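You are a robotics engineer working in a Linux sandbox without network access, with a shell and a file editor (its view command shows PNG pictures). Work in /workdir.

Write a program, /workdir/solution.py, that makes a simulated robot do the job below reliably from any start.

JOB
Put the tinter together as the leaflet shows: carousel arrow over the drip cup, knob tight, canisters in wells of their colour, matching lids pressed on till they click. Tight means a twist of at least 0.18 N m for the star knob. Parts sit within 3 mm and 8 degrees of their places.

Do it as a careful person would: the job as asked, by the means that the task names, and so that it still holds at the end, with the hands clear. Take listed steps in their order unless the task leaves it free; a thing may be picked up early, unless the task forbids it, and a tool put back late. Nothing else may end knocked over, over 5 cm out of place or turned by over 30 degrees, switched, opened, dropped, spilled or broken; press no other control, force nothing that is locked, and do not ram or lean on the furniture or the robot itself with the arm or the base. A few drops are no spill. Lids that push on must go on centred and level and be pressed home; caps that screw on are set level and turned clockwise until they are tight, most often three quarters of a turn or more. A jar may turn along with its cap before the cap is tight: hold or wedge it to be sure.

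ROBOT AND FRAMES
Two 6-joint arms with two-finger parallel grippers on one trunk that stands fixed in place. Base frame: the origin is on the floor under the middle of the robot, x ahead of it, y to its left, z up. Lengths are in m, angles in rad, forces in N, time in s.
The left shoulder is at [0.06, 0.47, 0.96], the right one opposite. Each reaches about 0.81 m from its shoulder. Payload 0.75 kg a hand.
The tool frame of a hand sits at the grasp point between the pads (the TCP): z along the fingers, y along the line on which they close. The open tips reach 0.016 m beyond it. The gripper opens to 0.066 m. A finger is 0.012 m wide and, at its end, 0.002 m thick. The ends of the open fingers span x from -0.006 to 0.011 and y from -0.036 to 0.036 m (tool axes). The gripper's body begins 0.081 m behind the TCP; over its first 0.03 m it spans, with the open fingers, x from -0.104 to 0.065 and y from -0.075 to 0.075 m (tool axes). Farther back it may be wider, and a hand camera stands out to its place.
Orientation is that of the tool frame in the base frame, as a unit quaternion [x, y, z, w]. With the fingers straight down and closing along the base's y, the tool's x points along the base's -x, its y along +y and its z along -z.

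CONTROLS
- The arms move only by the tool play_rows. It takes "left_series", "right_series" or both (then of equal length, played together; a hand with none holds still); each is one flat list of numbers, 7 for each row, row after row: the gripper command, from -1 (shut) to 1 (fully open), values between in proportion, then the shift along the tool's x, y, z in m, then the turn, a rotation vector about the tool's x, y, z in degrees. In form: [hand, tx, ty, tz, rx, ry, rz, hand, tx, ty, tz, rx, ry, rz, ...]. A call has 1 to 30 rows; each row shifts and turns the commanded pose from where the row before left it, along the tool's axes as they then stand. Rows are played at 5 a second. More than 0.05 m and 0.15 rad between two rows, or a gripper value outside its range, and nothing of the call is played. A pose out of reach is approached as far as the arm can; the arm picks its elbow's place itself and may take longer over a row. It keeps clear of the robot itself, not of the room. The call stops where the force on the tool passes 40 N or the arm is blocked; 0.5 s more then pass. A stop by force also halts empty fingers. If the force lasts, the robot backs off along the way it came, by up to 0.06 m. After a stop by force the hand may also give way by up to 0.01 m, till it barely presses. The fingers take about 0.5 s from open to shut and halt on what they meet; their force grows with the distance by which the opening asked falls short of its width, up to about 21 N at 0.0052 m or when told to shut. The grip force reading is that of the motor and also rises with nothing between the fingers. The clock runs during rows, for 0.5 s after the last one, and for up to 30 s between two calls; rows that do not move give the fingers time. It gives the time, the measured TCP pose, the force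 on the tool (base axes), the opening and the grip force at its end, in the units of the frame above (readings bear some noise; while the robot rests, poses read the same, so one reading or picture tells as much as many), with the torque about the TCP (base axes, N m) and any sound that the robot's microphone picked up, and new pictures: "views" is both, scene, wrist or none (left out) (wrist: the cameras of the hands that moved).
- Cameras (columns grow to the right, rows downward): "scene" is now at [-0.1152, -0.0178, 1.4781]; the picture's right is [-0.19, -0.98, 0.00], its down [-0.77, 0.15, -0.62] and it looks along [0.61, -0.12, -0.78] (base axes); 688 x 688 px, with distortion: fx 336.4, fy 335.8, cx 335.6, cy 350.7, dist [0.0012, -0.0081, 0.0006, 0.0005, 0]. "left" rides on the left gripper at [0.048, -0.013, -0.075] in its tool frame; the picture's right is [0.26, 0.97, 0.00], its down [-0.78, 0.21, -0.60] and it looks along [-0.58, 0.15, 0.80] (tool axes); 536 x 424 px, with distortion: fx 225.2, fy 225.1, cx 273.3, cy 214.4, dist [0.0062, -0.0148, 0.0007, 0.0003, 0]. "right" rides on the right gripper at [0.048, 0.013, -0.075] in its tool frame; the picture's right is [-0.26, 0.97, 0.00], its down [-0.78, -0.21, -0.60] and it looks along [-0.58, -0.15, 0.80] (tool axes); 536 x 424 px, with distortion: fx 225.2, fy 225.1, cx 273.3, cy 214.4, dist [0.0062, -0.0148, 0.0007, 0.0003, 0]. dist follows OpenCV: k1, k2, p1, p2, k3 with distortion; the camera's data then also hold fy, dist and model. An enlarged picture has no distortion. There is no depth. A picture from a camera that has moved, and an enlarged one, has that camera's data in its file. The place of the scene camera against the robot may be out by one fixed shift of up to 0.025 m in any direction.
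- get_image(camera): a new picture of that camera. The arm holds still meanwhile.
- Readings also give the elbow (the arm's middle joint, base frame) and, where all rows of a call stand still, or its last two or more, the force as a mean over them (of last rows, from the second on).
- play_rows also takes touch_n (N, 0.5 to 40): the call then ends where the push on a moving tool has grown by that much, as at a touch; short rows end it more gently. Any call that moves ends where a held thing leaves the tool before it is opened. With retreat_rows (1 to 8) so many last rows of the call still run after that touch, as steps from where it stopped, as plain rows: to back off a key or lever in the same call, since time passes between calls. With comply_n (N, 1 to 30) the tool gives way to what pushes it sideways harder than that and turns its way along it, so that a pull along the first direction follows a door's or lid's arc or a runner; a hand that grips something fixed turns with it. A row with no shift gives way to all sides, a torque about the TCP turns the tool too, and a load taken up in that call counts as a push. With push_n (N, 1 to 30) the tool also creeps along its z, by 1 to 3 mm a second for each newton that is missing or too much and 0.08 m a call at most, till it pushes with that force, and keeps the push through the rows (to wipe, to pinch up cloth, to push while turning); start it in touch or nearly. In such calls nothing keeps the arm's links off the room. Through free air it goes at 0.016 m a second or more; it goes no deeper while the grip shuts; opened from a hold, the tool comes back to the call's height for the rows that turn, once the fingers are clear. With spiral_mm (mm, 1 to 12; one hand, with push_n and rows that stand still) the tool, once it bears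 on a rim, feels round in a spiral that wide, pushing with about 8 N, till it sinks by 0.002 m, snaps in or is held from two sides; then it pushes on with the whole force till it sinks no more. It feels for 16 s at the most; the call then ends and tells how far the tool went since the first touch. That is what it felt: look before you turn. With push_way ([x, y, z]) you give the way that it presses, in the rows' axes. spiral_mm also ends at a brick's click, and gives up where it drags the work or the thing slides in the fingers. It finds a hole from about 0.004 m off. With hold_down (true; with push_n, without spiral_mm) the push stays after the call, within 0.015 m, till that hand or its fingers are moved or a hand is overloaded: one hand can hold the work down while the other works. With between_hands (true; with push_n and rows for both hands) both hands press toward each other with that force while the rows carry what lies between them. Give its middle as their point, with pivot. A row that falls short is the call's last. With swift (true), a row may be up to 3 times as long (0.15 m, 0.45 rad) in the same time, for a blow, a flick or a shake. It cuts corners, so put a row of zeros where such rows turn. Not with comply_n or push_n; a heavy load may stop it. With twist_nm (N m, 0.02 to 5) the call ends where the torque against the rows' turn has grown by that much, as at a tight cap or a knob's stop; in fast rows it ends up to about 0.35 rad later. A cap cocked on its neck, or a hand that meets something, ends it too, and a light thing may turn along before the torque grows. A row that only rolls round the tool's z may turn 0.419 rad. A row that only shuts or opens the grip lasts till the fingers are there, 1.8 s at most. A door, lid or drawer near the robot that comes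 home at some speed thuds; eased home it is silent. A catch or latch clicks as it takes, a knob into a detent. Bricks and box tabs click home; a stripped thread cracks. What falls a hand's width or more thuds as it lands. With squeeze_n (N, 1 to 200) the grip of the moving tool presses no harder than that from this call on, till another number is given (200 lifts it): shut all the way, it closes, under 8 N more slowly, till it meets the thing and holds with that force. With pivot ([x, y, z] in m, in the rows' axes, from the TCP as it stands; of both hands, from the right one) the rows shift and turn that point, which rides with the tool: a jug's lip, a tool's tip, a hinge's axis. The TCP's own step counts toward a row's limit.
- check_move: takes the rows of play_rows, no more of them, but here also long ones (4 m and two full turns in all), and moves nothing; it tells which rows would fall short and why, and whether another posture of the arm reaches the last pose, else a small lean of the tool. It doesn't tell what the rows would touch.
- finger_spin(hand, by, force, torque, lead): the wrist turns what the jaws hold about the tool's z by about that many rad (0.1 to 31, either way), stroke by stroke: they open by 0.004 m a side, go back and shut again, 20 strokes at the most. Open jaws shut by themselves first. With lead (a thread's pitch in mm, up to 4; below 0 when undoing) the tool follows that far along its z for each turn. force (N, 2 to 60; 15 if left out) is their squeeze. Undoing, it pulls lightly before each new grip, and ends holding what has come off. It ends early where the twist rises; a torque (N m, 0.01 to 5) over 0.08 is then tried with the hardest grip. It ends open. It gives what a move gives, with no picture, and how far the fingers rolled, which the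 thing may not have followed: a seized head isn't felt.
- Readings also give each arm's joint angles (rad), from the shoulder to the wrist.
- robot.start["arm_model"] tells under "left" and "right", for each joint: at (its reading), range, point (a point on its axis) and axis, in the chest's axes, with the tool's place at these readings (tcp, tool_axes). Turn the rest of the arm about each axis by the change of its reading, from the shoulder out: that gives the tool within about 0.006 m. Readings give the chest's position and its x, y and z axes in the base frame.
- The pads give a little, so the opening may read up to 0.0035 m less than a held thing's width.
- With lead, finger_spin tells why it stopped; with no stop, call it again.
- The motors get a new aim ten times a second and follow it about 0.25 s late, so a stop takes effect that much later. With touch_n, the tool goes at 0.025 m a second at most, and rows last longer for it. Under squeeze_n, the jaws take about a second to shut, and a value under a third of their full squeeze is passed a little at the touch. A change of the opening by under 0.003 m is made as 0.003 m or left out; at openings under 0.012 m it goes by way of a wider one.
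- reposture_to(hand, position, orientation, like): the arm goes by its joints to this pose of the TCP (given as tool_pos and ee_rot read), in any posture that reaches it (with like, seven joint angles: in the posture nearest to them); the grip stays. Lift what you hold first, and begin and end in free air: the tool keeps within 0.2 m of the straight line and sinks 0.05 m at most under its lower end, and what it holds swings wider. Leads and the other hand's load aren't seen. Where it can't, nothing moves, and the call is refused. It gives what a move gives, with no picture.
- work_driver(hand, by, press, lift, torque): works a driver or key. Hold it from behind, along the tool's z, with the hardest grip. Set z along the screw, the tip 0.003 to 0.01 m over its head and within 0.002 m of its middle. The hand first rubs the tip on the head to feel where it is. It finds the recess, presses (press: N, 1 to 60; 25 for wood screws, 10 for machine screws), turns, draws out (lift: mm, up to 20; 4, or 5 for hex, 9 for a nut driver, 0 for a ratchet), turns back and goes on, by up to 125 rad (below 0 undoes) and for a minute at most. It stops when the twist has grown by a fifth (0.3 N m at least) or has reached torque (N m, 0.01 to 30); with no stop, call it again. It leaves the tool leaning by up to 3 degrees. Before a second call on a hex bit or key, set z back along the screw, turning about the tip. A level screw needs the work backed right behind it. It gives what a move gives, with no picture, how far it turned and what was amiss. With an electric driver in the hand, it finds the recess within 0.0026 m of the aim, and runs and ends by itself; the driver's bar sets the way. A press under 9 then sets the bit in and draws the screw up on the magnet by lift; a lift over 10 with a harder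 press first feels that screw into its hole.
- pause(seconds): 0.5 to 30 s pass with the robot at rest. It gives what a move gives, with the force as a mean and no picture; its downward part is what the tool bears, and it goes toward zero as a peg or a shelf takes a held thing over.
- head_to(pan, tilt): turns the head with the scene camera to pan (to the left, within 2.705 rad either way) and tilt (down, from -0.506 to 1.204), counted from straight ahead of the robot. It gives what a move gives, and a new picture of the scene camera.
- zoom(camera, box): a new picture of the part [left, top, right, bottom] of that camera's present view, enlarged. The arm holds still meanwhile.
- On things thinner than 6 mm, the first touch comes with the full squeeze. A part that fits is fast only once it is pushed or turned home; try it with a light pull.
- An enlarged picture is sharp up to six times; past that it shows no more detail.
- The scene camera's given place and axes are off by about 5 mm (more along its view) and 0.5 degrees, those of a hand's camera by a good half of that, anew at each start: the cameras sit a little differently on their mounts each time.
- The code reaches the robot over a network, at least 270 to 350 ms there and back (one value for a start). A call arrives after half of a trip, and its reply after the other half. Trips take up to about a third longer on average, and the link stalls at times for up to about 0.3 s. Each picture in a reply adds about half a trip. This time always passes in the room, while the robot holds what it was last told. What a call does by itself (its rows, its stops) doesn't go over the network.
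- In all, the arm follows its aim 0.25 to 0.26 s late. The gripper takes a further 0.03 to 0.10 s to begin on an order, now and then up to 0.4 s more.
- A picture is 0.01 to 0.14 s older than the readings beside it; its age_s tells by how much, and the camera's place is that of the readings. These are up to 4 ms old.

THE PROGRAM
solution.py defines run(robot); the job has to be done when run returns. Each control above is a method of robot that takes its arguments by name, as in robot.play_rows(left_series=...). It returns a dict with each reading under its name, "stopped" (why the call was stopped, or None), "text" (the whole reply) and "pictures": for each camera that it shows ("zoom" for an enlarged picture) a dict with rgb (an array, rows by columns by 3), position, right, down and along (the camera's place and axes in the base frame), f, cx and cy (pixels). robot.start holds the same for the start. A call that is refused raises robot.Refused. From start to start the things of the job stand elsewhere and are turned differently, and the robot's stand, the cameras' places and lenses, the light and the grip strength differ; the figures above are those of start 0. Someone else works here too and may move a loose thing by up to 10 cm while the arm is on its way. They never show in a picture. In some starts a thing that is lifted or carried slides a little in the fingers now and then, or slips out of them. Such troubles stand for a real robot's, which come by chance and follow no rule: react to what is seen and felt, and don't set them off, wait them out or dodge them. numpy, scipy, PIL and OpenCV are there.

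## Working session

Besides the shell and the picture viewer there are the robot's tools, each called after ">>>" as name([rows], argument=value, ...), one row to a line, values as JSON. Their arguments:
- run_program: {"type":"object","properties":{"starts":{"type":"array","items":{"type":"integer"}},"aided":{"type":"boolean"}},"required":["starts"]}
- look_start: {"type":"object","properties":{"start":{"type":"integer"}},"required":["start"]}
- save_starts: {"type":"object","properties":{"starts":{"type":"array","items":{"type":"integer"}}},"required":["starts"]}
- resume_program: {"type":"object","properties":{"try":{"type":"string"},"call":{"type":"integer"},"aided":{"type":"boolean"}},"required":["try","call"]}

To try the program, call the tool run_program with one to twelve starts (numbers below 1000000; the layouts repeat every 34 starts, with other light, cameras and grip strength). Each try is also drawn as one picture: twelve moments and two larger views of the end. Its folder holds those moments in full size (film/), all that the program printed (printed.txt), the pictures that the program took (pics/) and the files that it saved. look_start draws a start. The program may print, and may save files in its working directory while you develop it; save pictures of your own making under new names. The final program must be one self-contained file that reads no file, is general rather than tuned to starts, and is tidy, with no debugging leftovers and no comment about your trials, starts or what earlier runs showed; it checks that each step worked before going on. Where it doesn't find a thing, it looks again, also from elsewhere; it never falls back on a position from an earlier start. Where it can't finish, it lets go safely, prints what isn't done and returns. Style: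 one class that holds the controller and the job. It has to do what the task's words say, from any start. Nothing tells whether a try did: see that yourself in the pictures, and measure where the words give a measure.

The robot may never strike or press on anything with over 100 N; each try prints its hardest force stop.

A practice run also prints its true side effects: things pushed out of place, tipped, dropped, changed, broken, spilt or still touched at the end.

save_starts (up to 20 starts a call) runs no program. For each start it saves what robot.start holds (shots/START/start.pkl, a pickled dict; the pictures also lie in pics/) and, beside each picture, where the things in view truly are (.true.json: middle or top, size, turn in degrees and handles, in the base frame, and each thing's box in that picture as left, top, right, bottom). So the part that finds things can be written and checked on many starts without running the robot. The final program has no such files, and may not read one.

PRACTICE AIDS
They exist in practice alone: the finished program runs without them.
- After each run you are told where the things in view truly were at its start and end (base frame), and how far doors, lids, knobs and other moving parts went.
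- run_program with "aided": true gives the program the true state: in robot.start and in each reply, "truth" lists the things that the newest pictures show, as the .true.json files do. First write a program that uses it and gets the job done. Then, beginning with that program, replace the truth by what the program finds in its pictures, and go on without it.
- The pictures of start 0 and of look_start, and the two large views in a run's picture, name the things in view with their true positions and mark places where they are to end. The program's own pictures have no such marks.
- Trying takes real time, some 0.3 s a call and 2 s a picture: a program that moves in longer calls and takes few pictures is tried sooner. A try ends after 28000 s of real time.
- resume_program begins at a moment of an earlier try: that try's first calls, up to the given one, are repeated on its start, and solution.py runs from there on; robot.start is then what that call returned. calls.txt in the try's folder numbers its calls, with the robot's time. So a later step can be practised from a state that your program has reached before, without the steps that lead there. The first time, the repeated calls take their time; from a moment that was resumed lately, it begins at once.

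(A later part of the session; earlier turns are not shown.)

```bash
cd /workdir && cat src/g_robot.py
```

```text
# ---------------------------------------------------------------- the robot and its job

class Assembler:
    """Drives both arms, keeps the map of the table and works through the leaflet."""

    def __init__(self, robot):
        self.robot, self.things, self.arms = robot, [], []
        self.scene_error, self.last_seen, self.doubted = np.eye(4), {}, []
        self.sounds, self.twists, self.postures, self.shunned = '', [], [], []
        start = robot.start
        for name, side in (('left', 1), ('right', -1)):
            mount = inverse(self.read_tool(start, name)) @ view_of(start['pictures'][name]).given
            self.arms.append(Record(
                name=name, link=linkage(start['arm_model'][name], np.array(start['chest position'])),
                rest=pose([0.34, 0.48 * side, 1.08], leaning(-50 * DEG * side, 45 * DEG)), parked=False,
                given_mount=mount, mount=mount,
                error=np.zeros(18), doubt=FIRST_DOUBT, bias=np.zeros(6), aim=None, jaws=1.0, held=None, grip=None))
        self.note(start)
        for arm in self.arms:
            self.reset_aim(arm)

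    # ---- moving

    @staticmethod
    def read_tool(reply, name):
        return pose(reply[name + '_tool_pos'], Rotation.from_quat(reply[name + '_ee_rot']).as_matrix())

    def note(self, reply):
        """Takes the readings of a reply."""
        for arm in self.arms:
            rough = np.delete(reply[arm.name + '_joint angles'], 2)
            arm.joints = nearest(joints_for(arm.link, self.read_tool(reply, arm.name)) or [rough], rough)
            arm.width = reply[arm.name + '_gripper_width']
            self.follow(arm)
        return reply

    @staticmethod
    def follow(arm):
        arm.tool = true_tool(arm, arm.joints)
        if arm.held:
            arm.held.pose = arm.tool @ arm.grip

    @staticmethod
    def aim_for(arm, q, way, push=0.0):
        """The joints to command so that the arm, moving this way and pushing down so hard, comes to rest at q."""
        give, friction = give_and_friction(arm.link, q, (arm.held.handling.weight if arm.held else 0) - push)
        return q - give + friction * np.clip(way / 2e-3, -1, 1) + arm.bias

    def reset_aim(self, arm):
        """Takes the commanded pose to be the one that holds the arm where it is."""
        arm.aim = forward(arm.link, self.aim_for(arm, arm.joints, np.zeros(6)))[0]

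    @staticmethod
    def rows_to(arm, joints):
        """Rows that take the commanded pose to that of these joints."""
        start, goal, rows = arm.aim, forward(arm.link, joints)[0], []
        step = step_between(start, goal)
        count = int(max(np.linalg.norm(step[:3]) / 0.045, np.linalg.norm(step[3:]) / 0.145)) + 1
        for share in np.arange(1, count + 1) / count:
            change = inverse(arm.aim) @ nudged(start, step * share)
            rows.append([arm.jaws, *change[:3, 3], *rotation_vector(change) / DEG])
            arm.aim = nudged(start, step * share)
        return rows

    def moved(self, arm, reply):
        """Takes the reply to a move, and notices if the part has left the fingers."""
        self.note(reply)
        arm.parked = False
        self.sounds += reply.get('heard') or ''
        if reply['stopped']:
            self.say('STOP', reply['stopped'])  # dev
            self.reset_aim(arm)
        if arm.held and ('left the tool' in (reply['stopped'] or '') or arm.width < arm.held.handling.width - 6 * MM):
            part, arm.held = arm.held, None
            self.forget(part)
            raise RuntimeError(f'the {part.name} slipped out of the fingers')
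        return reply

    def play(self, arm, rows, **options):
        for first in range(0, len(rows), 30):
            series = [float(value) for row in rows[first:first + 30] for value in row]
            reply = self.moved(arm, self.robot.play_rows(**{arm.name + '_series': series}, **options))
            if reply['stopped']:
                break
        return reply

    def glide(self, arm, *goals, pace=0.02, push=0.0, free=True, **options):
        """Moves the tool through the goals on straight lines, by pace for each row. In free air it learns from the miss."""
        tool, q, rows = arm.tool, arm.joints, []
        for goal in goals:
            step = step_between(tool, goal)
            count = int(max(np.linalg.norm(step[:3]) / pace, np.linalg.norm(step[3:]) / 0.125)) + 1
            for share in np.arange(1, count + 1) / count:
                before, q = q, nearest(readings_for(arm, nudged(tool, step * share)), q)
                rows += self.rows_to(arm, self.aim_for(arm, q, (q - before) * count, push))
            tool = goal
        reply = self.play(arm, rows + [[arm.jaws, 0, 0, 0, 0, 0, 0]], **options)
        self.trace('glide', arm, q, (q - before) * count, free, goal)  # dev
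        if free:
            if reply['stopped']:
                raise RuntimeError(f'the {arm.name} arm was stopped: {reply["stopped"]}')
            arm.bias = arm.bias + 0.3 * np.clip(q - arm.joints, -0.01, 0.01)
        return reply

    def press(self, arm, tool, force):
        """Bears down with this force at the tool pose and lets up again, all in one call so that no sound is missed."""
        q = nearest(readings_for(arm, tool), arm.joints)
        pushes = force * np.array([0.2, 0.4, 0.55, 0.7, 0.8, 0.9, 1, 1, 1, 1, 0.6, 0.3, 0])
        self.play(arm, [row for push in pushes for row in self.rows_to(arm, self.aim_for(arm, q, np.zeros(6), push))])
        self.say('  pressed', force, self.sounds, step_between(tool, arm.tool) * 1e3)  # dev

    def set_jaws(self, arm, width, **options):
        arm.jaws = float(np.clip((width + 0.3 * MM) / (33 * MM) - 1, -1, 1)) if width else -1.0
        return self.play(arm, [[arm.jaws, 0, 0, 0, 0, 0, 0]], **options)

    def swing(self, arm, q):
        """Goes to q on a straight line of the joints; by rows where the robot finds no way by itself."""
        def lag():
            return np.linalg.norm(true_tool(arm, q)[:3, 3] - arm.tool[:3, 3])

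        aim = self.aim_for(arm, q, q - arm.joints)
        tool = forward(arm.link, aim)[0]
        try:
            reply = self.robot.reposture_to(hand=arm.name, position=tool[:3, 3].tolist(), like=np.insert(aim, 2, 0).tolist(),
                                            orientation=Rotation.from_matrix(tool[:3, :3]).as_quat().tolist())
            arm.aim = tool
            self.moved(arm, reply)
        except self.robot.Refused:
            self.say('refused', arm.joints * 10, q * 10)  # dev
            path = np.linspace(arm.joints, q, int(np.abs(q - arm.joints).max() / 0.1) + 2)[1:]
            reply = self.play(arm, [row for stop in path for row in self.rows_to(arm, self.aim_for(arm, stop, q - arm.joints))])
        if not reply['stopped'] and lag() > 0.03:
            reply = self.moved(arm, self.robot.pause(seconds=2))
        if reply['stopped'] or lag() > 0.03:
            raise RuntimeError(f'the {arm.name} arm was held up: {reply["stopped"]}')

    def room_at(self, arm, q):
        """The least gap between the arm, with what it holds, and anything else."""
        points = hand_points(arm, q, arm.width)
        if arm.held:
            points = np.vstack([points, rim_points(arm.held, true_tool(arm, q) @ arm.grip)])
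        return gaps_to([thing for thing in self.things if thing is not arm.held], points).min()

    @staticmethod
    def raised(arm, q, height):
        """Joints with the tool this much higher: straight up where the arm reaches, else by lifting its shoulder."""
        for lift in np.linspace(0, height / 0.6, 5):
            tool = true_tool(arm, q - lift * np.eye(6)[1])
            postures = readings_for(arm, pose(true_tool(arm, q)[:3, 3] + height * UP, tool[:3, :3]))
            if postures and awkwardness(arm.link, nearest(postures, q)) < np.inf and np.abs(nearest(postures, q) - q).max() < 1:
                return nearest(postures, q)
        return q - height / 0.6 * np.eye(6)[1]

    def travel(self, arm, goal):
        """Goes to the joints of the goal in short swings, by way of raised places where that is needed to keep well clear."""
        start = arm.joints
        ends = [(true_tool(arm, q), self.room_at(arm, q)) for q in (start, goal)]

        def clear(q, margin):
            steps = [(step_between(end, true_tool(arm, q)), room) for end, room in ends]
            wanted = min(0.75 * room - MM + 0.25 * max(np.linalg.norm(step[:2]) + 0.1 * np.linalg.norm(step[3:]) - 0.025, 0)
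                         for step, room in steps)
            return self.room_at(arm, q) > min(wanted, margin)

        def divided(stops, pitch):
            return [q for a, b in zip(stops, stops[1:]) for q in np.linspace(a, b, int(np.abs(b - a).max() / pitch) + 2)[1:]]

        heights = sorted(product((0, 0.04, 0.08, 0.13, 0.2, 0.3), repeat=2), key=lambda pair: sum(pair) + max(pair))
        for (margin, shares), (first, last) in product(((0.048, [1]), (0.025, [0.3, 0.6, 1])), heights):
            up, down = ([self.raised(arm, q, height * share) for share in shares if height]
                        for q, height in ((start, first), (goal, last)))
            stops = [start, *up, *down[::-1], goal]
            if all(clear(q, margin) for q in divided(stops, 0.03)):
                self.say('  travel', margin, first, last)  # dev
                for q in divided(stops, 1.4):
                    self.swing(arm, q)
                return
        raise RuntimeError(f'the {arm.name} arm has no free way')

    def other(self, arm):
        return self.arms[arm is self.arms[0]]

    def park(self, arm):
        if not arm.parked:
            self.travel(arm, min(readings_for(arm, arm.rest), key=lambda q: abs(q[3])))
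            arm.parked = True

    # ---- seeing

    def picture(self, camera, box=None):
        if box is None:
            return view_of(self.robot.get_image(camera=camera)['pictures'][camera])
        return view_of(self.robot.zoom(camera=camera, box=[float(edge) for edge in box])['pictures']['zoom'])

    def table_view(self):
        """The table as the scene camera shows it, in three enlargements."""
        wide = view_of(self.robot.start['pictures']['scene'])
        half, size = 0.36 * wide.focal[0], np.array(wide.blind.shape[::-1])
        middles = np.clip(project(wide, wide.given, [(0.5, y, 0.78) for y in (-0.05, 0.3, -0.4)]), half, size - half)
        return panorama([self.picture('scene', [*middle - half, *middle + half]) for middle in middles])

    def named(self, name):
        return [thing for thing in self.things if thing.name == name]

    def forget(self, thing):
        """Takes a thing off the map, together with what sat on it."""
        for other in [other for other in self.things if other.seat and other.seat.host is thing]:
            self.forget(other)
        self.things = [other for other in self.things if other is not thing]
        self.last_seen[thing.name] = thing.pose[:3, 3]

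    def seek(self, view, camera, names, doubted=()):
        """Adds the missing things of these names that the view shows, standing or fallen, except for doubted sightings."""
        for name in names:
            missing = STOCK[name] - len(self.named(name))
            found = search(view, camera, self.things, name, missing) if missing else []
            sure = best_apart([thing for thing in found if thing.score > 0.4 or name not in self.last_seen], self.things, missing)
            if len(sure) < missing:
                found += search_fallen(view, camera, self.things + sure, name, missing - len(sure))
            if name in self.last_seen and missing:  # dev
                self.say('  seek', name, *[(round(t.score, 2), np.round(t.pose[:3, 3], 3).tolist(), round(t.pose[2, 2], 1)) for t in sorted(found, key=lambda t: -t.score)[:4]])  # dev
            self.things += [thing for thing in best_apart(found, self.things, missing)
                            if not any(np.allclose(thing.pose[:3, 2:], other.pose[:3, 2:], atol=[0.2, 0.004]) for other in doubted)]

    def map_afresh(self, view, camera):
        """Finds everything, and from that the camera's true pose."""
        for names in (('carousel', 'base'), STOCK):
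            self.seek(view, camera, names)
            spreads = dict.fromkeys(range(len(self.things)), spread(20, 20, 0, 0, 0, 5))
            camera, _ = fit([view], camera, spread(0, 0, 15, .5, .5, 0), self.things, spreads, (5, 4, 3, 2))
        return camera

    def check_map(self, view, camera):
        """Forgets what is no longer in its place; returns the camera's true pose."""
        spreads = {index: play_of(thing) for index, thing in enumerate(self.things)}
        camera, _ = fit([view], camera, spread(1, 1, 1, .1, .1, .1), self.things, spreads, (3, 2))
        scores = [thing.support * colour_support(view, camera, self.things, index) for index, thing in enumerate(self.things)]
        for thing, score in list(zip(self.things, scores)):
            self.say('  survey', thing.name, int(thing.seen), thing.support, score, bool(thing.seat))  # dev
            thing.excused, thing.missed = thing.excused or thing.missed, False
            if is_watched(thing) and score < (0.02 if thing.seat else 0.12) and thing.seen > 12:
                self.forget(thing)
        return camera

    def survey(self):
        """Maps the table with both arms out of the way: keeps what is still in its place and seeks the rest."""
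        for arm in self.arms:
            self.park(arm)
        view = self.table_view()
        camera = self.scene_error @ view.given
        balance(view, camera)
        camera = self.check_map(view, camera) if self.things else self.map_afresh(view, camera)
        self.scene_error = camera @ inverse(view.given)
        self.seek(view, camera, STOCK, self.doubted)
        places = [plunger.pose[:2, 3] for plunger in self.named('plunger') if stands(plunger.pose)]
        if len(places) > 1 and not self.named('rack'):
            along = np.linalg.svd(places - np.mean(places, 0))[2][0]
            self.things.append(body('rack', upright([*np.mean(places, 0), TABLE_Z], np.arctan2(along[1], along[0]) + np.pi / 2)))
        self.shown('survey', view, camera)  # dev

    def scout(self, name):
        """Looks for a missing thing with the hands' cameras: from over its last place first, then over the rest of the table."""
        last = self.last_seen.get(name, np.array([0.5, 0, TABLE_Z]))
        spots = table_spots(0.22, (0.3, 0.8), (-0.55, 0.5))
        for spot in [last, *sorted(spots, key=lambda other: np.linalg.norm(other - last))]:
            aloft = body('cup', pose([*spot[:2], TABLE_Z + 0.2]))
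            ways = [(way, arm) for arm in self.arms for way in grasps_at(arm, aloft, aloft.pose, 0, self.things, LEANS[3:])]
            if ways:
                way, arm = min(ways, key=lambda option: option[0][0])
                self.park(self.other(arm))
                self.travel(arm, way[3:])
                self.set_jaws(arm, 66 * MM)
                view, camera = self.look(arm)
                balance(view, camera)
                self.seek(view, camera, [name])
                self.shown('scout', view, camera)  # dev
                if len(self.named(name)) == STOCK[name]:
                    return

    def find_camera(self, arm):
        """Finds how the hand's camera sits, and then where the arm truly is."""
        view = self.picture(arm.name)
        mount, support = find_mount(view, arm.mount, arm.width)
        self.say('mount', arm.name, step_between(arm.mount, mount) * 1e3, support)  # dev
        arm.mount = mount
        self.look(arm)

    def look(self, arm, unsure=None):
        """Corrects the arm, the things in view and the held part's place in the fingers from the hand's camera.

        The height and tilt of the unsure part are measured too. Returns the view and the camera's pose."""
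        view = self.picture(arm.name)
        mask_fingers(view, arm.mount, arm.width)
        arm.joints = nearest(joints_for(arm.link, view.given @ inverse(arm.given_mount)) or [arm.joints], arm.joints)
        self.follow(arm)
        before = arm.tool @ arm.mount  # dev
        if not (arm.held and arm.held.handling.blinding):
            self.find_arm(arm, view, unsure)
        camera = arm.tool @ arm.mount
        old = arm.held and arm.held.pose  # dev
        if arm.held:
            self.find_held(arm, view, camera)
        self.looked(arm, [view], before, camera, step_between(old, arm.held.pose) if arm.held else 0)  # dev
        return view, camera

    def find_arm(self, arm, view, unsure):
        """Fits the map to the view, learns the arm's errors from that and marks the parts that fail to show."""
        camera = arm.tool @ arm.mount
        arm.doubt = arm.doubt + DRIFT
        slopes = np.transpose([step_between(camera, true_tool(arm, arm.joints, arm.error + change) @ arm.mount)
                               for change in 1e-5 * np.eye(18)]) / 1e-5
        doubt = np.linalg.cholesky(slopes @ arm.doubt @ slopes.T)
        spreads = {index: UNSURE if thing is unsure else play_of(thing) for index, thing in enumerate(self.things)
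                   if thing is not arm.held and thing.kind != 'leaflet'}
        if np.linalg.norm(doubt[:3]) > 2 * MM:
            edges = visible_edges(view, camera, self.things, spreads)
            camera = nudged(camera, -rough_step(view, camera, edges, camera[:3, 3], doubt))
            if arm.held:
                arm.held.pose = camera @ inverse(arm.mount) @ arm.grip
        camera, covariance = fit([view], camera, doubt, self.things, spreads, (7, 4, 2, 2))
        calibrate(arm, slopes, camera, covariance)
        self.follow(arm)
        for thing in self.things:
            thing.missed |= is_watched(thing) and thing is not arm.held and not thing.excused and thing.seen > 30 and thing.support < 0.05

    def find_held(self, arm, view, camera):
        """Measures how the part sits in the fingers; if it isn't seen where it was, it is sought farther down."""
        part, start, trials = arm.held, arm.held.pose, []
        axes = np.column_stack([np.cross(arm.tool[:3, 1], start[:3, 2]), arm.tool[:3, 1], start[:3, 2]])
        slide = spread(1.5, .4, 1, .3, 1, 2, axes, -part.handling.height * start[:3, 2])
        for drop in np.array([0, 3, 6, 9, 13, 18]) * MM:
            part.pose = shifted(start, -drop * UP)
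            fit([view], camera, FIXED, self.things, {self.things.index(part): slide}, (7, 4, 2, 2))
            trials.append((part.support - 0.2 * (drop > 0), part.pose))
            if trials[0][0] > 0.5 or part.seen < 9:
                break
        part.pose = max(trials, key=lambda trial: trial[0])[1]
        arm.grip = inverse(arm.tool) @ part.pose
```

```bash
cd /workdir && cat src/f_plan.py src/e_arm.py
```

```text
# ---------------------------------------------------------------- choosing grasps

LEANS, EITHER_LEAN = np.arange(0, 61, 10) * DEG, np.arange(-60, 61, 10) * DEG
STEEP_LEANS, ANY_LEAN = np.array([-50, -40, 40, 50]) * DEG, HEADINGS - 170 * DEG
SHOVING_LEANS = np.array([-55, -45, -30, -10, 10, 30, 40]) * DEG
HOVER, LIFT, RACK_DEPTH, KNOB_PITCH, LID_SNAP = 20 * MM, 45 * MM, 24 * MM, 1.25 * MM, 3 * MM
WAYSIDE = (0.3, 0.0)
STOCK = {'carousel': 1, 'base': 1, 'leaflet': 1, **{f'{paint} {kind}': 1 for kind in ('canister', 'lid') for paint in WELL_ANGLES},
         'cup': 1, 'stirrer': 4, 'plunger': 4, 'knob': 1, 'spacer': 1}
STEPS = [[('cup', 'base')], [('carousel', 'base')], [('spacer', 'carousel')], [('knob', 'base')],
         [(paint + ' canister', 'carousel') for paint in WELL_ANGLES],
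         *([(name.format(paint), paint + ' canister') for paint in WELL_ANGLES] for name in ('stirrer', '{} lid', 'plunger'))]
LOOSE, SEATED, UNSURE = spread(1.2, 1.2, 0, 0, 0, 3), spread(.5, .5, 0, 0, 0, .5), spread(1, 1, 2, 1, 1, 1)


def is_loose(thing):
    """Whether this is a part that has yet to be fitted."""
    return thing.kind in HANDLING and (thing.seat is None or thing.seat.wayside)


def is_watched(thing):
    """Whether this is a part that may get out of place and that shows well enough to tell."""
    return is_loose(thing) or thing.kind in ('canister', 'lid', 'plunger')


def play_of(thing):
    """How far a thing may be from where the map has it; a stirrer shows too little in its canister to be corrected."""
    if thing.seat:
        return FIXED if thing.kind == 'stirrer' else SEATED
    if lies(thing.pose):
        return tumbled(thing) / 2
    return SEATED if thing.kind == 'base' else LOOSE


def grasp_on(part, lean, heading):
    """The tool's pose in the frame of the part that it holds."""
    axes = leaning(heading, lean)
    return pose(part.handling.height * UP - axes @ PAD, axes)


def grasps_at(arm, part, frame, rise, obstacles, leans=LEANS):
    """Rows (cost, lean, heading, six joints) for the ways to hold a part at the frame and to lift it by rise."""
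    rows = []
    obstacles = [other for other in obstacles
                 if np.linalg.norm(other.pose[:2, 3] - frame[:2, 3]) < 0.25 + other.shape.reach]
    for lean, heading in product(leans, HEADINGS):
        tool = frame @ grasp_on(part, lean, heading)
        slant, roll = np.arccos(np.clip(-tool[2, 2], -1, 1)), np.arcsin(abs(tool[2, 1]) * 0.999)
        if slant > 65 * DEG or roll > 35 * DEG:
            continue
        high = readings_for(arm, shifted(tool, rise * UP))
        for q in readings_for(arm, tool) if high else []:
            cost = max(awkwardness(arm.link, q), awkwardness(arm.link, nearest(high, q)))
            if cost < np.inf:
                gaps = gaps_to(obstacles, hand_points(arm, q, part.handling.opening))
                if gaps.min() > 3 * MM:
                    cost += np.sum((7 * MM / gaps) ** 2) + ((slant - 30 * DEG) / (25 * DEG)) ** 2 + (roll / (15 * DEG)) ** 2
                    rows.append([cost + strain(arm.link, q, part.handling.weight), lean, heading, *q])
    return np.array(rows).reshape(-1, 9)


def best_pair(takes, puts, period):
    """The cheapest way to take a part that also serves to put it down: cost, take, put.

    Without a period the part may be put down at any turn."""
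    if not len(takes) or not len(puts):
        return np.inf, None, None
    change = takes[:, None] - puts
    costs = takes[:, :1] + puts[:, 0] + 0.15 * np.sum(change[..., 6:] ** 2, -1)
    costs[np.abs(change[..., 1]) > DEG] = np.inf
    if period:
        costs[np.abs(wrapped(change[..., 2])) > DEG] = np.inf
    take, put = np.unravel_index(costs.argmin(), costs.shape)
    return costs[take, put], takes[take], puts[put]


def cheapest(moves):
    return min(moves, key=lambda move: move.cost, default=Record(cost=np.inf))


def seat_on(host, name, wayside=False):
    """Where a part of this name comes to rest on its host before it is fastened, and how deep it enters there."""
    kind, angle = name.split()[-1], WELL_ANGLES.get(name.split()[0], 0)
    place = {'cup': (RING_OFFSET, 0, 8), 'carousel': (0, 0, 70), 'spacer': (0, 0, 34), 'knob': (0, 0, 120.4),
             'canister': (WELL_RADIUS * np.cos(angle), WELL_RADIUS * np.sin(angle), 6.4),
             'stirrer': (0, 0, 4), 'lid': (0, 0, 70.8), 'plunger': (BARREL_OFFSET, 0, 3)}[kind]
    local = upright(np.array(place) * MM, angle * (kind == 'canister'))
    return Record(wayside=wayside, host=host, local=local, mouths=HANDLING[kind].mouths, depth=HANDLING[kind].mouths[0])


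def seat_at(frame, depth=0.0):
    """A place on the table, or this deep in the rack, where a part rests for a while."""
    return Record(wayside=True, host=None, local=frame, mouths=[depth] if depth else [], depth=depth)


def pose_of(seat):
    return seat.local if seat.host is None else seat.host.pose @ seat.local


def finished_top(base):
    """The carousel and what stands on it, as they will be at the end."""
    bodies = [body('carousel', base.pose @ seat_on(base, 'carousel').local)]
    for paint in WELL_ANGLES:
        canister = body(paint + ' canister', bodies[0].pose @ seat_on(bodies[0], paint + ' canister').local)
        bodies += [canister] + [body(name, canister.pose @ seat_on(canister, name).local) for name in ('stirrer', paint + ' lid', 'plunger')]
    return bodies


def rim_points(part, frame):
    """Points (x, y, z, radius) along the edges of the part at this pose."""
    points = carry(frame, np.vstack([outline(part.shape, eye, 10 * MM)[0] for eye in np.eye(3)[:2]]))
    return np.c_[points, np.zeros(len(points))]


def shoves(part):
    """Yields strokes of a fingertip along the table: start, end, and the pose in which each should leave the part."""
    walls = ConvexHull(rim_points(part, part.pose)[:, :2]).equations
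    middle, radius = carry(part.pose, part.shape.middle), part.shape.reach / 2
    for heading, share in product(HEADINGS[::2], (-0.8, 0, 0.8) if lies(part.pose) else [0]):
        way, motion = about_z(heading)[:, 0], np.eye(4)
        aim = middle + share * part.shape.half[2] * part.pose[:3, 2]
        tips = [*aim[:2], TABLE_Z] + np.outer(np.arange(-0.2, 0.1, 2 * MM), way)
        tips = tips[np.argmax(np.max(tips[:, :2] @ walls[:, :2].T + walls[:, 2], 1) < 14 * MM):][:46]
        for count, tip in enumerate(tips):
            gaps, centre = walls @ [*carry(inverse(motion), tip)[:2], 1], carry(motion, middle)
            force = (way - motion[:3, :2] @ walls[gaps.argmax(), :2]) / 2
            moment = np.cross(tip - centre, force)[2] / radius
            step = np.r_[force, 0, 0, moment / radius] * max(4 * MM - gaps.max(), 0) / (1 + moment ** 2)
            motion = nudged(motion, step, centre)
            if count in (25, 45):
                yield tips[0], tip, motion @ part.pose


def footprint(part):
    """The radius within which a standing part stays, however it is turned."""
    return np.max(np.abs(part.shape.middle[:2]) + part.shape.half[:2])

# ---------------------------------------------------------------- arm geometry

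TRUNK_FRONT, TRUNK_TOP = 0.21, 0.845
SOFTNESS = np.array([15, 2.8, 3.0, 14, 8, 0]) * 1e-3
FRICTION = np.array([5, 3, 7, 2.4, 1.9, 4.7]) * 1e-3
FIRST_DOUBT = block_diag(np.eye(6) * 2.3 * DEG, spread(14, 14, 5, .7, .7, .7), spread(1.5, 1.5, 1.5, .7, .7, .7)) ** 2
DRIFT = block_diag(np.eye(6) * 0.04 * DEG, spread(.5, .5, .4, 0, 0, 0), spread(0, 0, 0, .08, .08, .08)) ** 2


def leaning(heading, lean):
    """Tool axes for fingers that lean out toward the heading and close level, the camera on top."""
    return about_z(heading + np.pi) @ about_y(np.pi + lean)


def linkage(model, chest):
    """Lengths and limits of an arm from the robot's own model; its dummy third joint is left out."""
    points, at = np.array(model['point']), model['at']
    upper = points[3] - points[1]
    return Record(shoulder=points[1] + chest, sense=np.sign(model['axis'][0][2]), upper=np.linalg.norm(upper),
                  crook=np.arcsin(np.cross(UP, upper) @ model['axis'][1] / np.linalg.norm(upper)) - at[1],
                  fore=np.linalg.norm(points[5] - points[3]), hand=np.linalg.norm(model['tcp'] - points[5]),
                  limits=np.delete(model['range'], 2, 0))


def forward(link, q):
    """Tool pose, elbow and wrist for six joint angles."""
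    waist = about_z(link.sense * q[0])
    elbow = link.shoulder + waist @ about_y(q[1] + link.crook) @ UP * link.upper
    fore = waist @ about_y(q[1] + q[2])
    wrist = elbow + fore @ UP * link.fore
    axes = fore @ about_z(link.sense * q[3]) @ about_y(q[4]) @ about_z(link.sense * q[5])
    return pose(wrist + axes @ UP * link.hand, axes), elbow, wrist


def joints_for(link, tool):
    """Joint angles for a tool pose, one set for each way to hold the wrist; none if it is out of reach."""
    reach = tool[:3, 3] - tool[:3, 2] * link.hand - link.shoulder
    span = np.linalg.norm(reach)
    if not 0.12 < span < link.upper + link.fore:
        return []
    waist, slope = np.arctan2(reach[1], reach[0]), np.arccos(reach[2] / span)
    upper = slope - np.arccos((span ** 2 + link.upper ** 2 - link.fore ** 2) / (2 * span * link.upper))
    fore = slope + np.arccos((span ** 2 + link.fore ** 2 - link.upper ** 2) / (2 * span * link.fore))
    rest = (about_z(waist) @ about_y(fore)).T @ tool[:3, :3]
    rolls = link.sense * np.array([np.arctan2(rest[1, 2], rest[0, 2]), np.arctan2(rest[2, 1], -rest[2, 0])])
    start, pitch = [link.sense * waist, upper - link.crook, fore - upper + link.crook], np.arccos(np.clip(rest[2, 2], -1, 1))
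    return [np.array([*start, rolls[0], pitch, rolls[1]]),
            np.array([*start, wrapped(rolls[0] + np.pi), -pitch, wrapped(rolls[1] + np.pi)])]


def nearest(postures, like):
    if not postures:
        raise RuntimeError('a pose is out of reach')
    return min((like + wrapped(q - like) for q in postures), key=lambda q: np.abs(q - like).sum())


def true_tool(arm, q, error=None):
    """Where the tool truly is at these readings, given the errors of the joints, the mounting and the hand."""
    error = arm.error if error is None else error
    return nudged(forward(arm.link, q + error[:6])[0], error[6:12], arm.link.shoulder) @ nudged(np.eye(4), error[12:])


def readings_for(arm, tool):
    """The joint readings at which the tool truly has this pose."""
    mounting = nudged(np.eye(4), arm.error[6:12], arm.link.shoulder)
    nominal = inverse(mounting) @ tool @ inverse(nudged(np.eye(4), arm.error[12:]))
    return [q - arm.error[:6] for q in joints_for(arm.link, nominal)]


def calibrate(arm, slopes, camera, covariance):
    """Kalman update of the arm's errors from where its camera was found to be."""
    expected = slopes @ arm.doubt @ slopes.T
    gain = arm.doubt @ slopes.T @ np.linalg.inv(expected)
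    for _ in range(3):
        arm.error = arm.error + gain @ step_between(true_tool(arm, arm.joints) @ arm.mount, camera)
    arm.doubt = arm.doubt - gain @ (expected - covariance) @ gain.T


def give_and_friction(link, q, load):
    """How far the soft joints give under gravity and a downward load on the tool, and how far friction holds them back."""
    def energy(angles):
        tool, elbow, wrist = forward(link, angles)
        hand = 0.8 * (wrist[2] + 0.08 * tool[2, 2]) + 0.12 * carry(tool, (-0.05, 0, -0.11))[2]
        return 9.81 * (0.75 * elbow[2] + 0.35 * wrist[2] + hand) + load * tool[2, 3]

    torques = (energy(q) - np.array([energy(q + change) for change in 1e-4 * np.eye(6)])) / 1e-4
    return SOFTNESS * torques, FRICTION + [0, 1.27e-3 * abs(torques[1]), 0, 0, 0, 0]


def strain(link, q, load):
    """A cost for nearing the torque, about 12 N m, at which the shoulder can no longer lift."""
    return (max(abs(give_and_friction(link, q, load)[0][1]) / SOFTNESS[1] - 11, 0) / 0.35) ** 2


def awkwardness(link, q):
    """A cost for nearness to joint limits, a straight elbow or a straight wrist; infinite if too near."""
    margins = np.minimum(q - link.limits[:, 0], link.limits[:, 1] - q)
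    margins = np.r_[margins - 0.06, q[2] - link.crook - 0.3, abs(q[4]) - 0.2]
    return np.sum((0.08 / (margins + 0.04)) ** 2) if margins.min() > 0 else np.inf


# ---------------------------------------------------------------- room for the hand

def skin(corners, pitch):
    """Points over the faces of the convex solid round the corners (mm)."""
    points = []
    for triangle in corners[ConvexHull(corners).simplices]:
        count = int(np.ptp(triangle, axis=0).max() / pitch * 2) + 1
        points += [np.array([i, j, count - i - j]) @ triangle / count for i in range(count + 1) for j in range(count + 1 - i)]
    cells = np.unique(np.round(np.array(points) / pitch), axis=0, return_index=True)[1]
    return np.vstack([corners, np.array(points)[cells]]) * MM


FINGER_SKIN = np.vstack([skin(FINGER, 9), skin(KNUCKLE, 14)])
HAND_SKIN = np.vstack([skin(np.array(list(product(*sides)), float), 16) for sides in (
    [(-35, 35), (-85, 85), (-130, -68)], [(-104, -30), (-30, 30), (-140, -81)], [(30, 65), (-40, 40), (-115, -75)])])
PAD, FINGERTIP = np.array([4, 0, 10]) * MM, FINGER[0] * MM


def hand_points(arm, q, opening):
    """Points (x, y, z, radius) that fill out the hand and the forearm.

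    The fingertips count as a little higher than they are: they are meant to come near what a part stands on."""
    tool = true_tool(arm, q)
    fingers = np.vstack([(FINGER_SKIN + [0, opening / 2, 0]) * [1, side, 1] for side in (1, -1)])
    raised = np.outer(np.clip(0.4 * fingers[:, 2] + 4 * MM, 0, 8 * MM), UP)
    points = np.vstack([carry(tool, fingers) + raised, carry(tool, HAND_SKIN)])
    _, elbow, wrist = forward(arm.link, q + arm.error[:6])
    limb = np.vstack([np.linspace(elbow, wrist, 9), np.linspace(wrist, carry(tool, [0, 0, -0.13]), 3)])
    return np.vstack([np.c_[points, np.zeros(len(points))], np.c_[limb, np.full(len(limb), 0.045)]])


def gaps_to(bodies, points):
    """The least distance of the points (x, y, z, radius) from each body, then from the table and the trunk.

    The room under the carousel counts as taken, since hands come from above."""
    places, radii = points[:, :3], points[:, 3]
    gaps = np.full(len(bodies), 0.05)
    for index, thing in enumerate(bodies):
        local = carry(inverse(thing.pose), places)
        near = np.all(np.abs(local - thing.shape.middle) < thing.shape.half + 0.05 + radii[:, None], 1)
        if near.any():
            x, y, z = local[near].T[:, :, None]
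            cx, cy, r0, z0, r1, z1 = thing.shape.faces[thing.shape.faces[:, 5] > thing.shape.faces[:, 3], :6].T
            below = z0 - z - (0.07 if thing.kind == 'carousel' else 0)
            apart = [np.maximum(np.hypot(x - cx, y - cy) - np.maximum(r0, r1), np.maximum(below, z - z1))]
            apart += [np.max(local[near] @ normals.T - offsets, 1)[:, None] for normals, offsets, _ in thing.shape.prisms]
            gaps[index] = min(0.05, np.min(np.hstack(apart).min(1) - radii[near]))
    trunk = np.maximum(places[:, 0] - TRUNK_FRONT, places[:, 2] - TRUNK_TOP)
    return np.r_[gaps, np.min(places[:, 2] - radii) - TABLE_Z, np.min(trunk - radii)]
```

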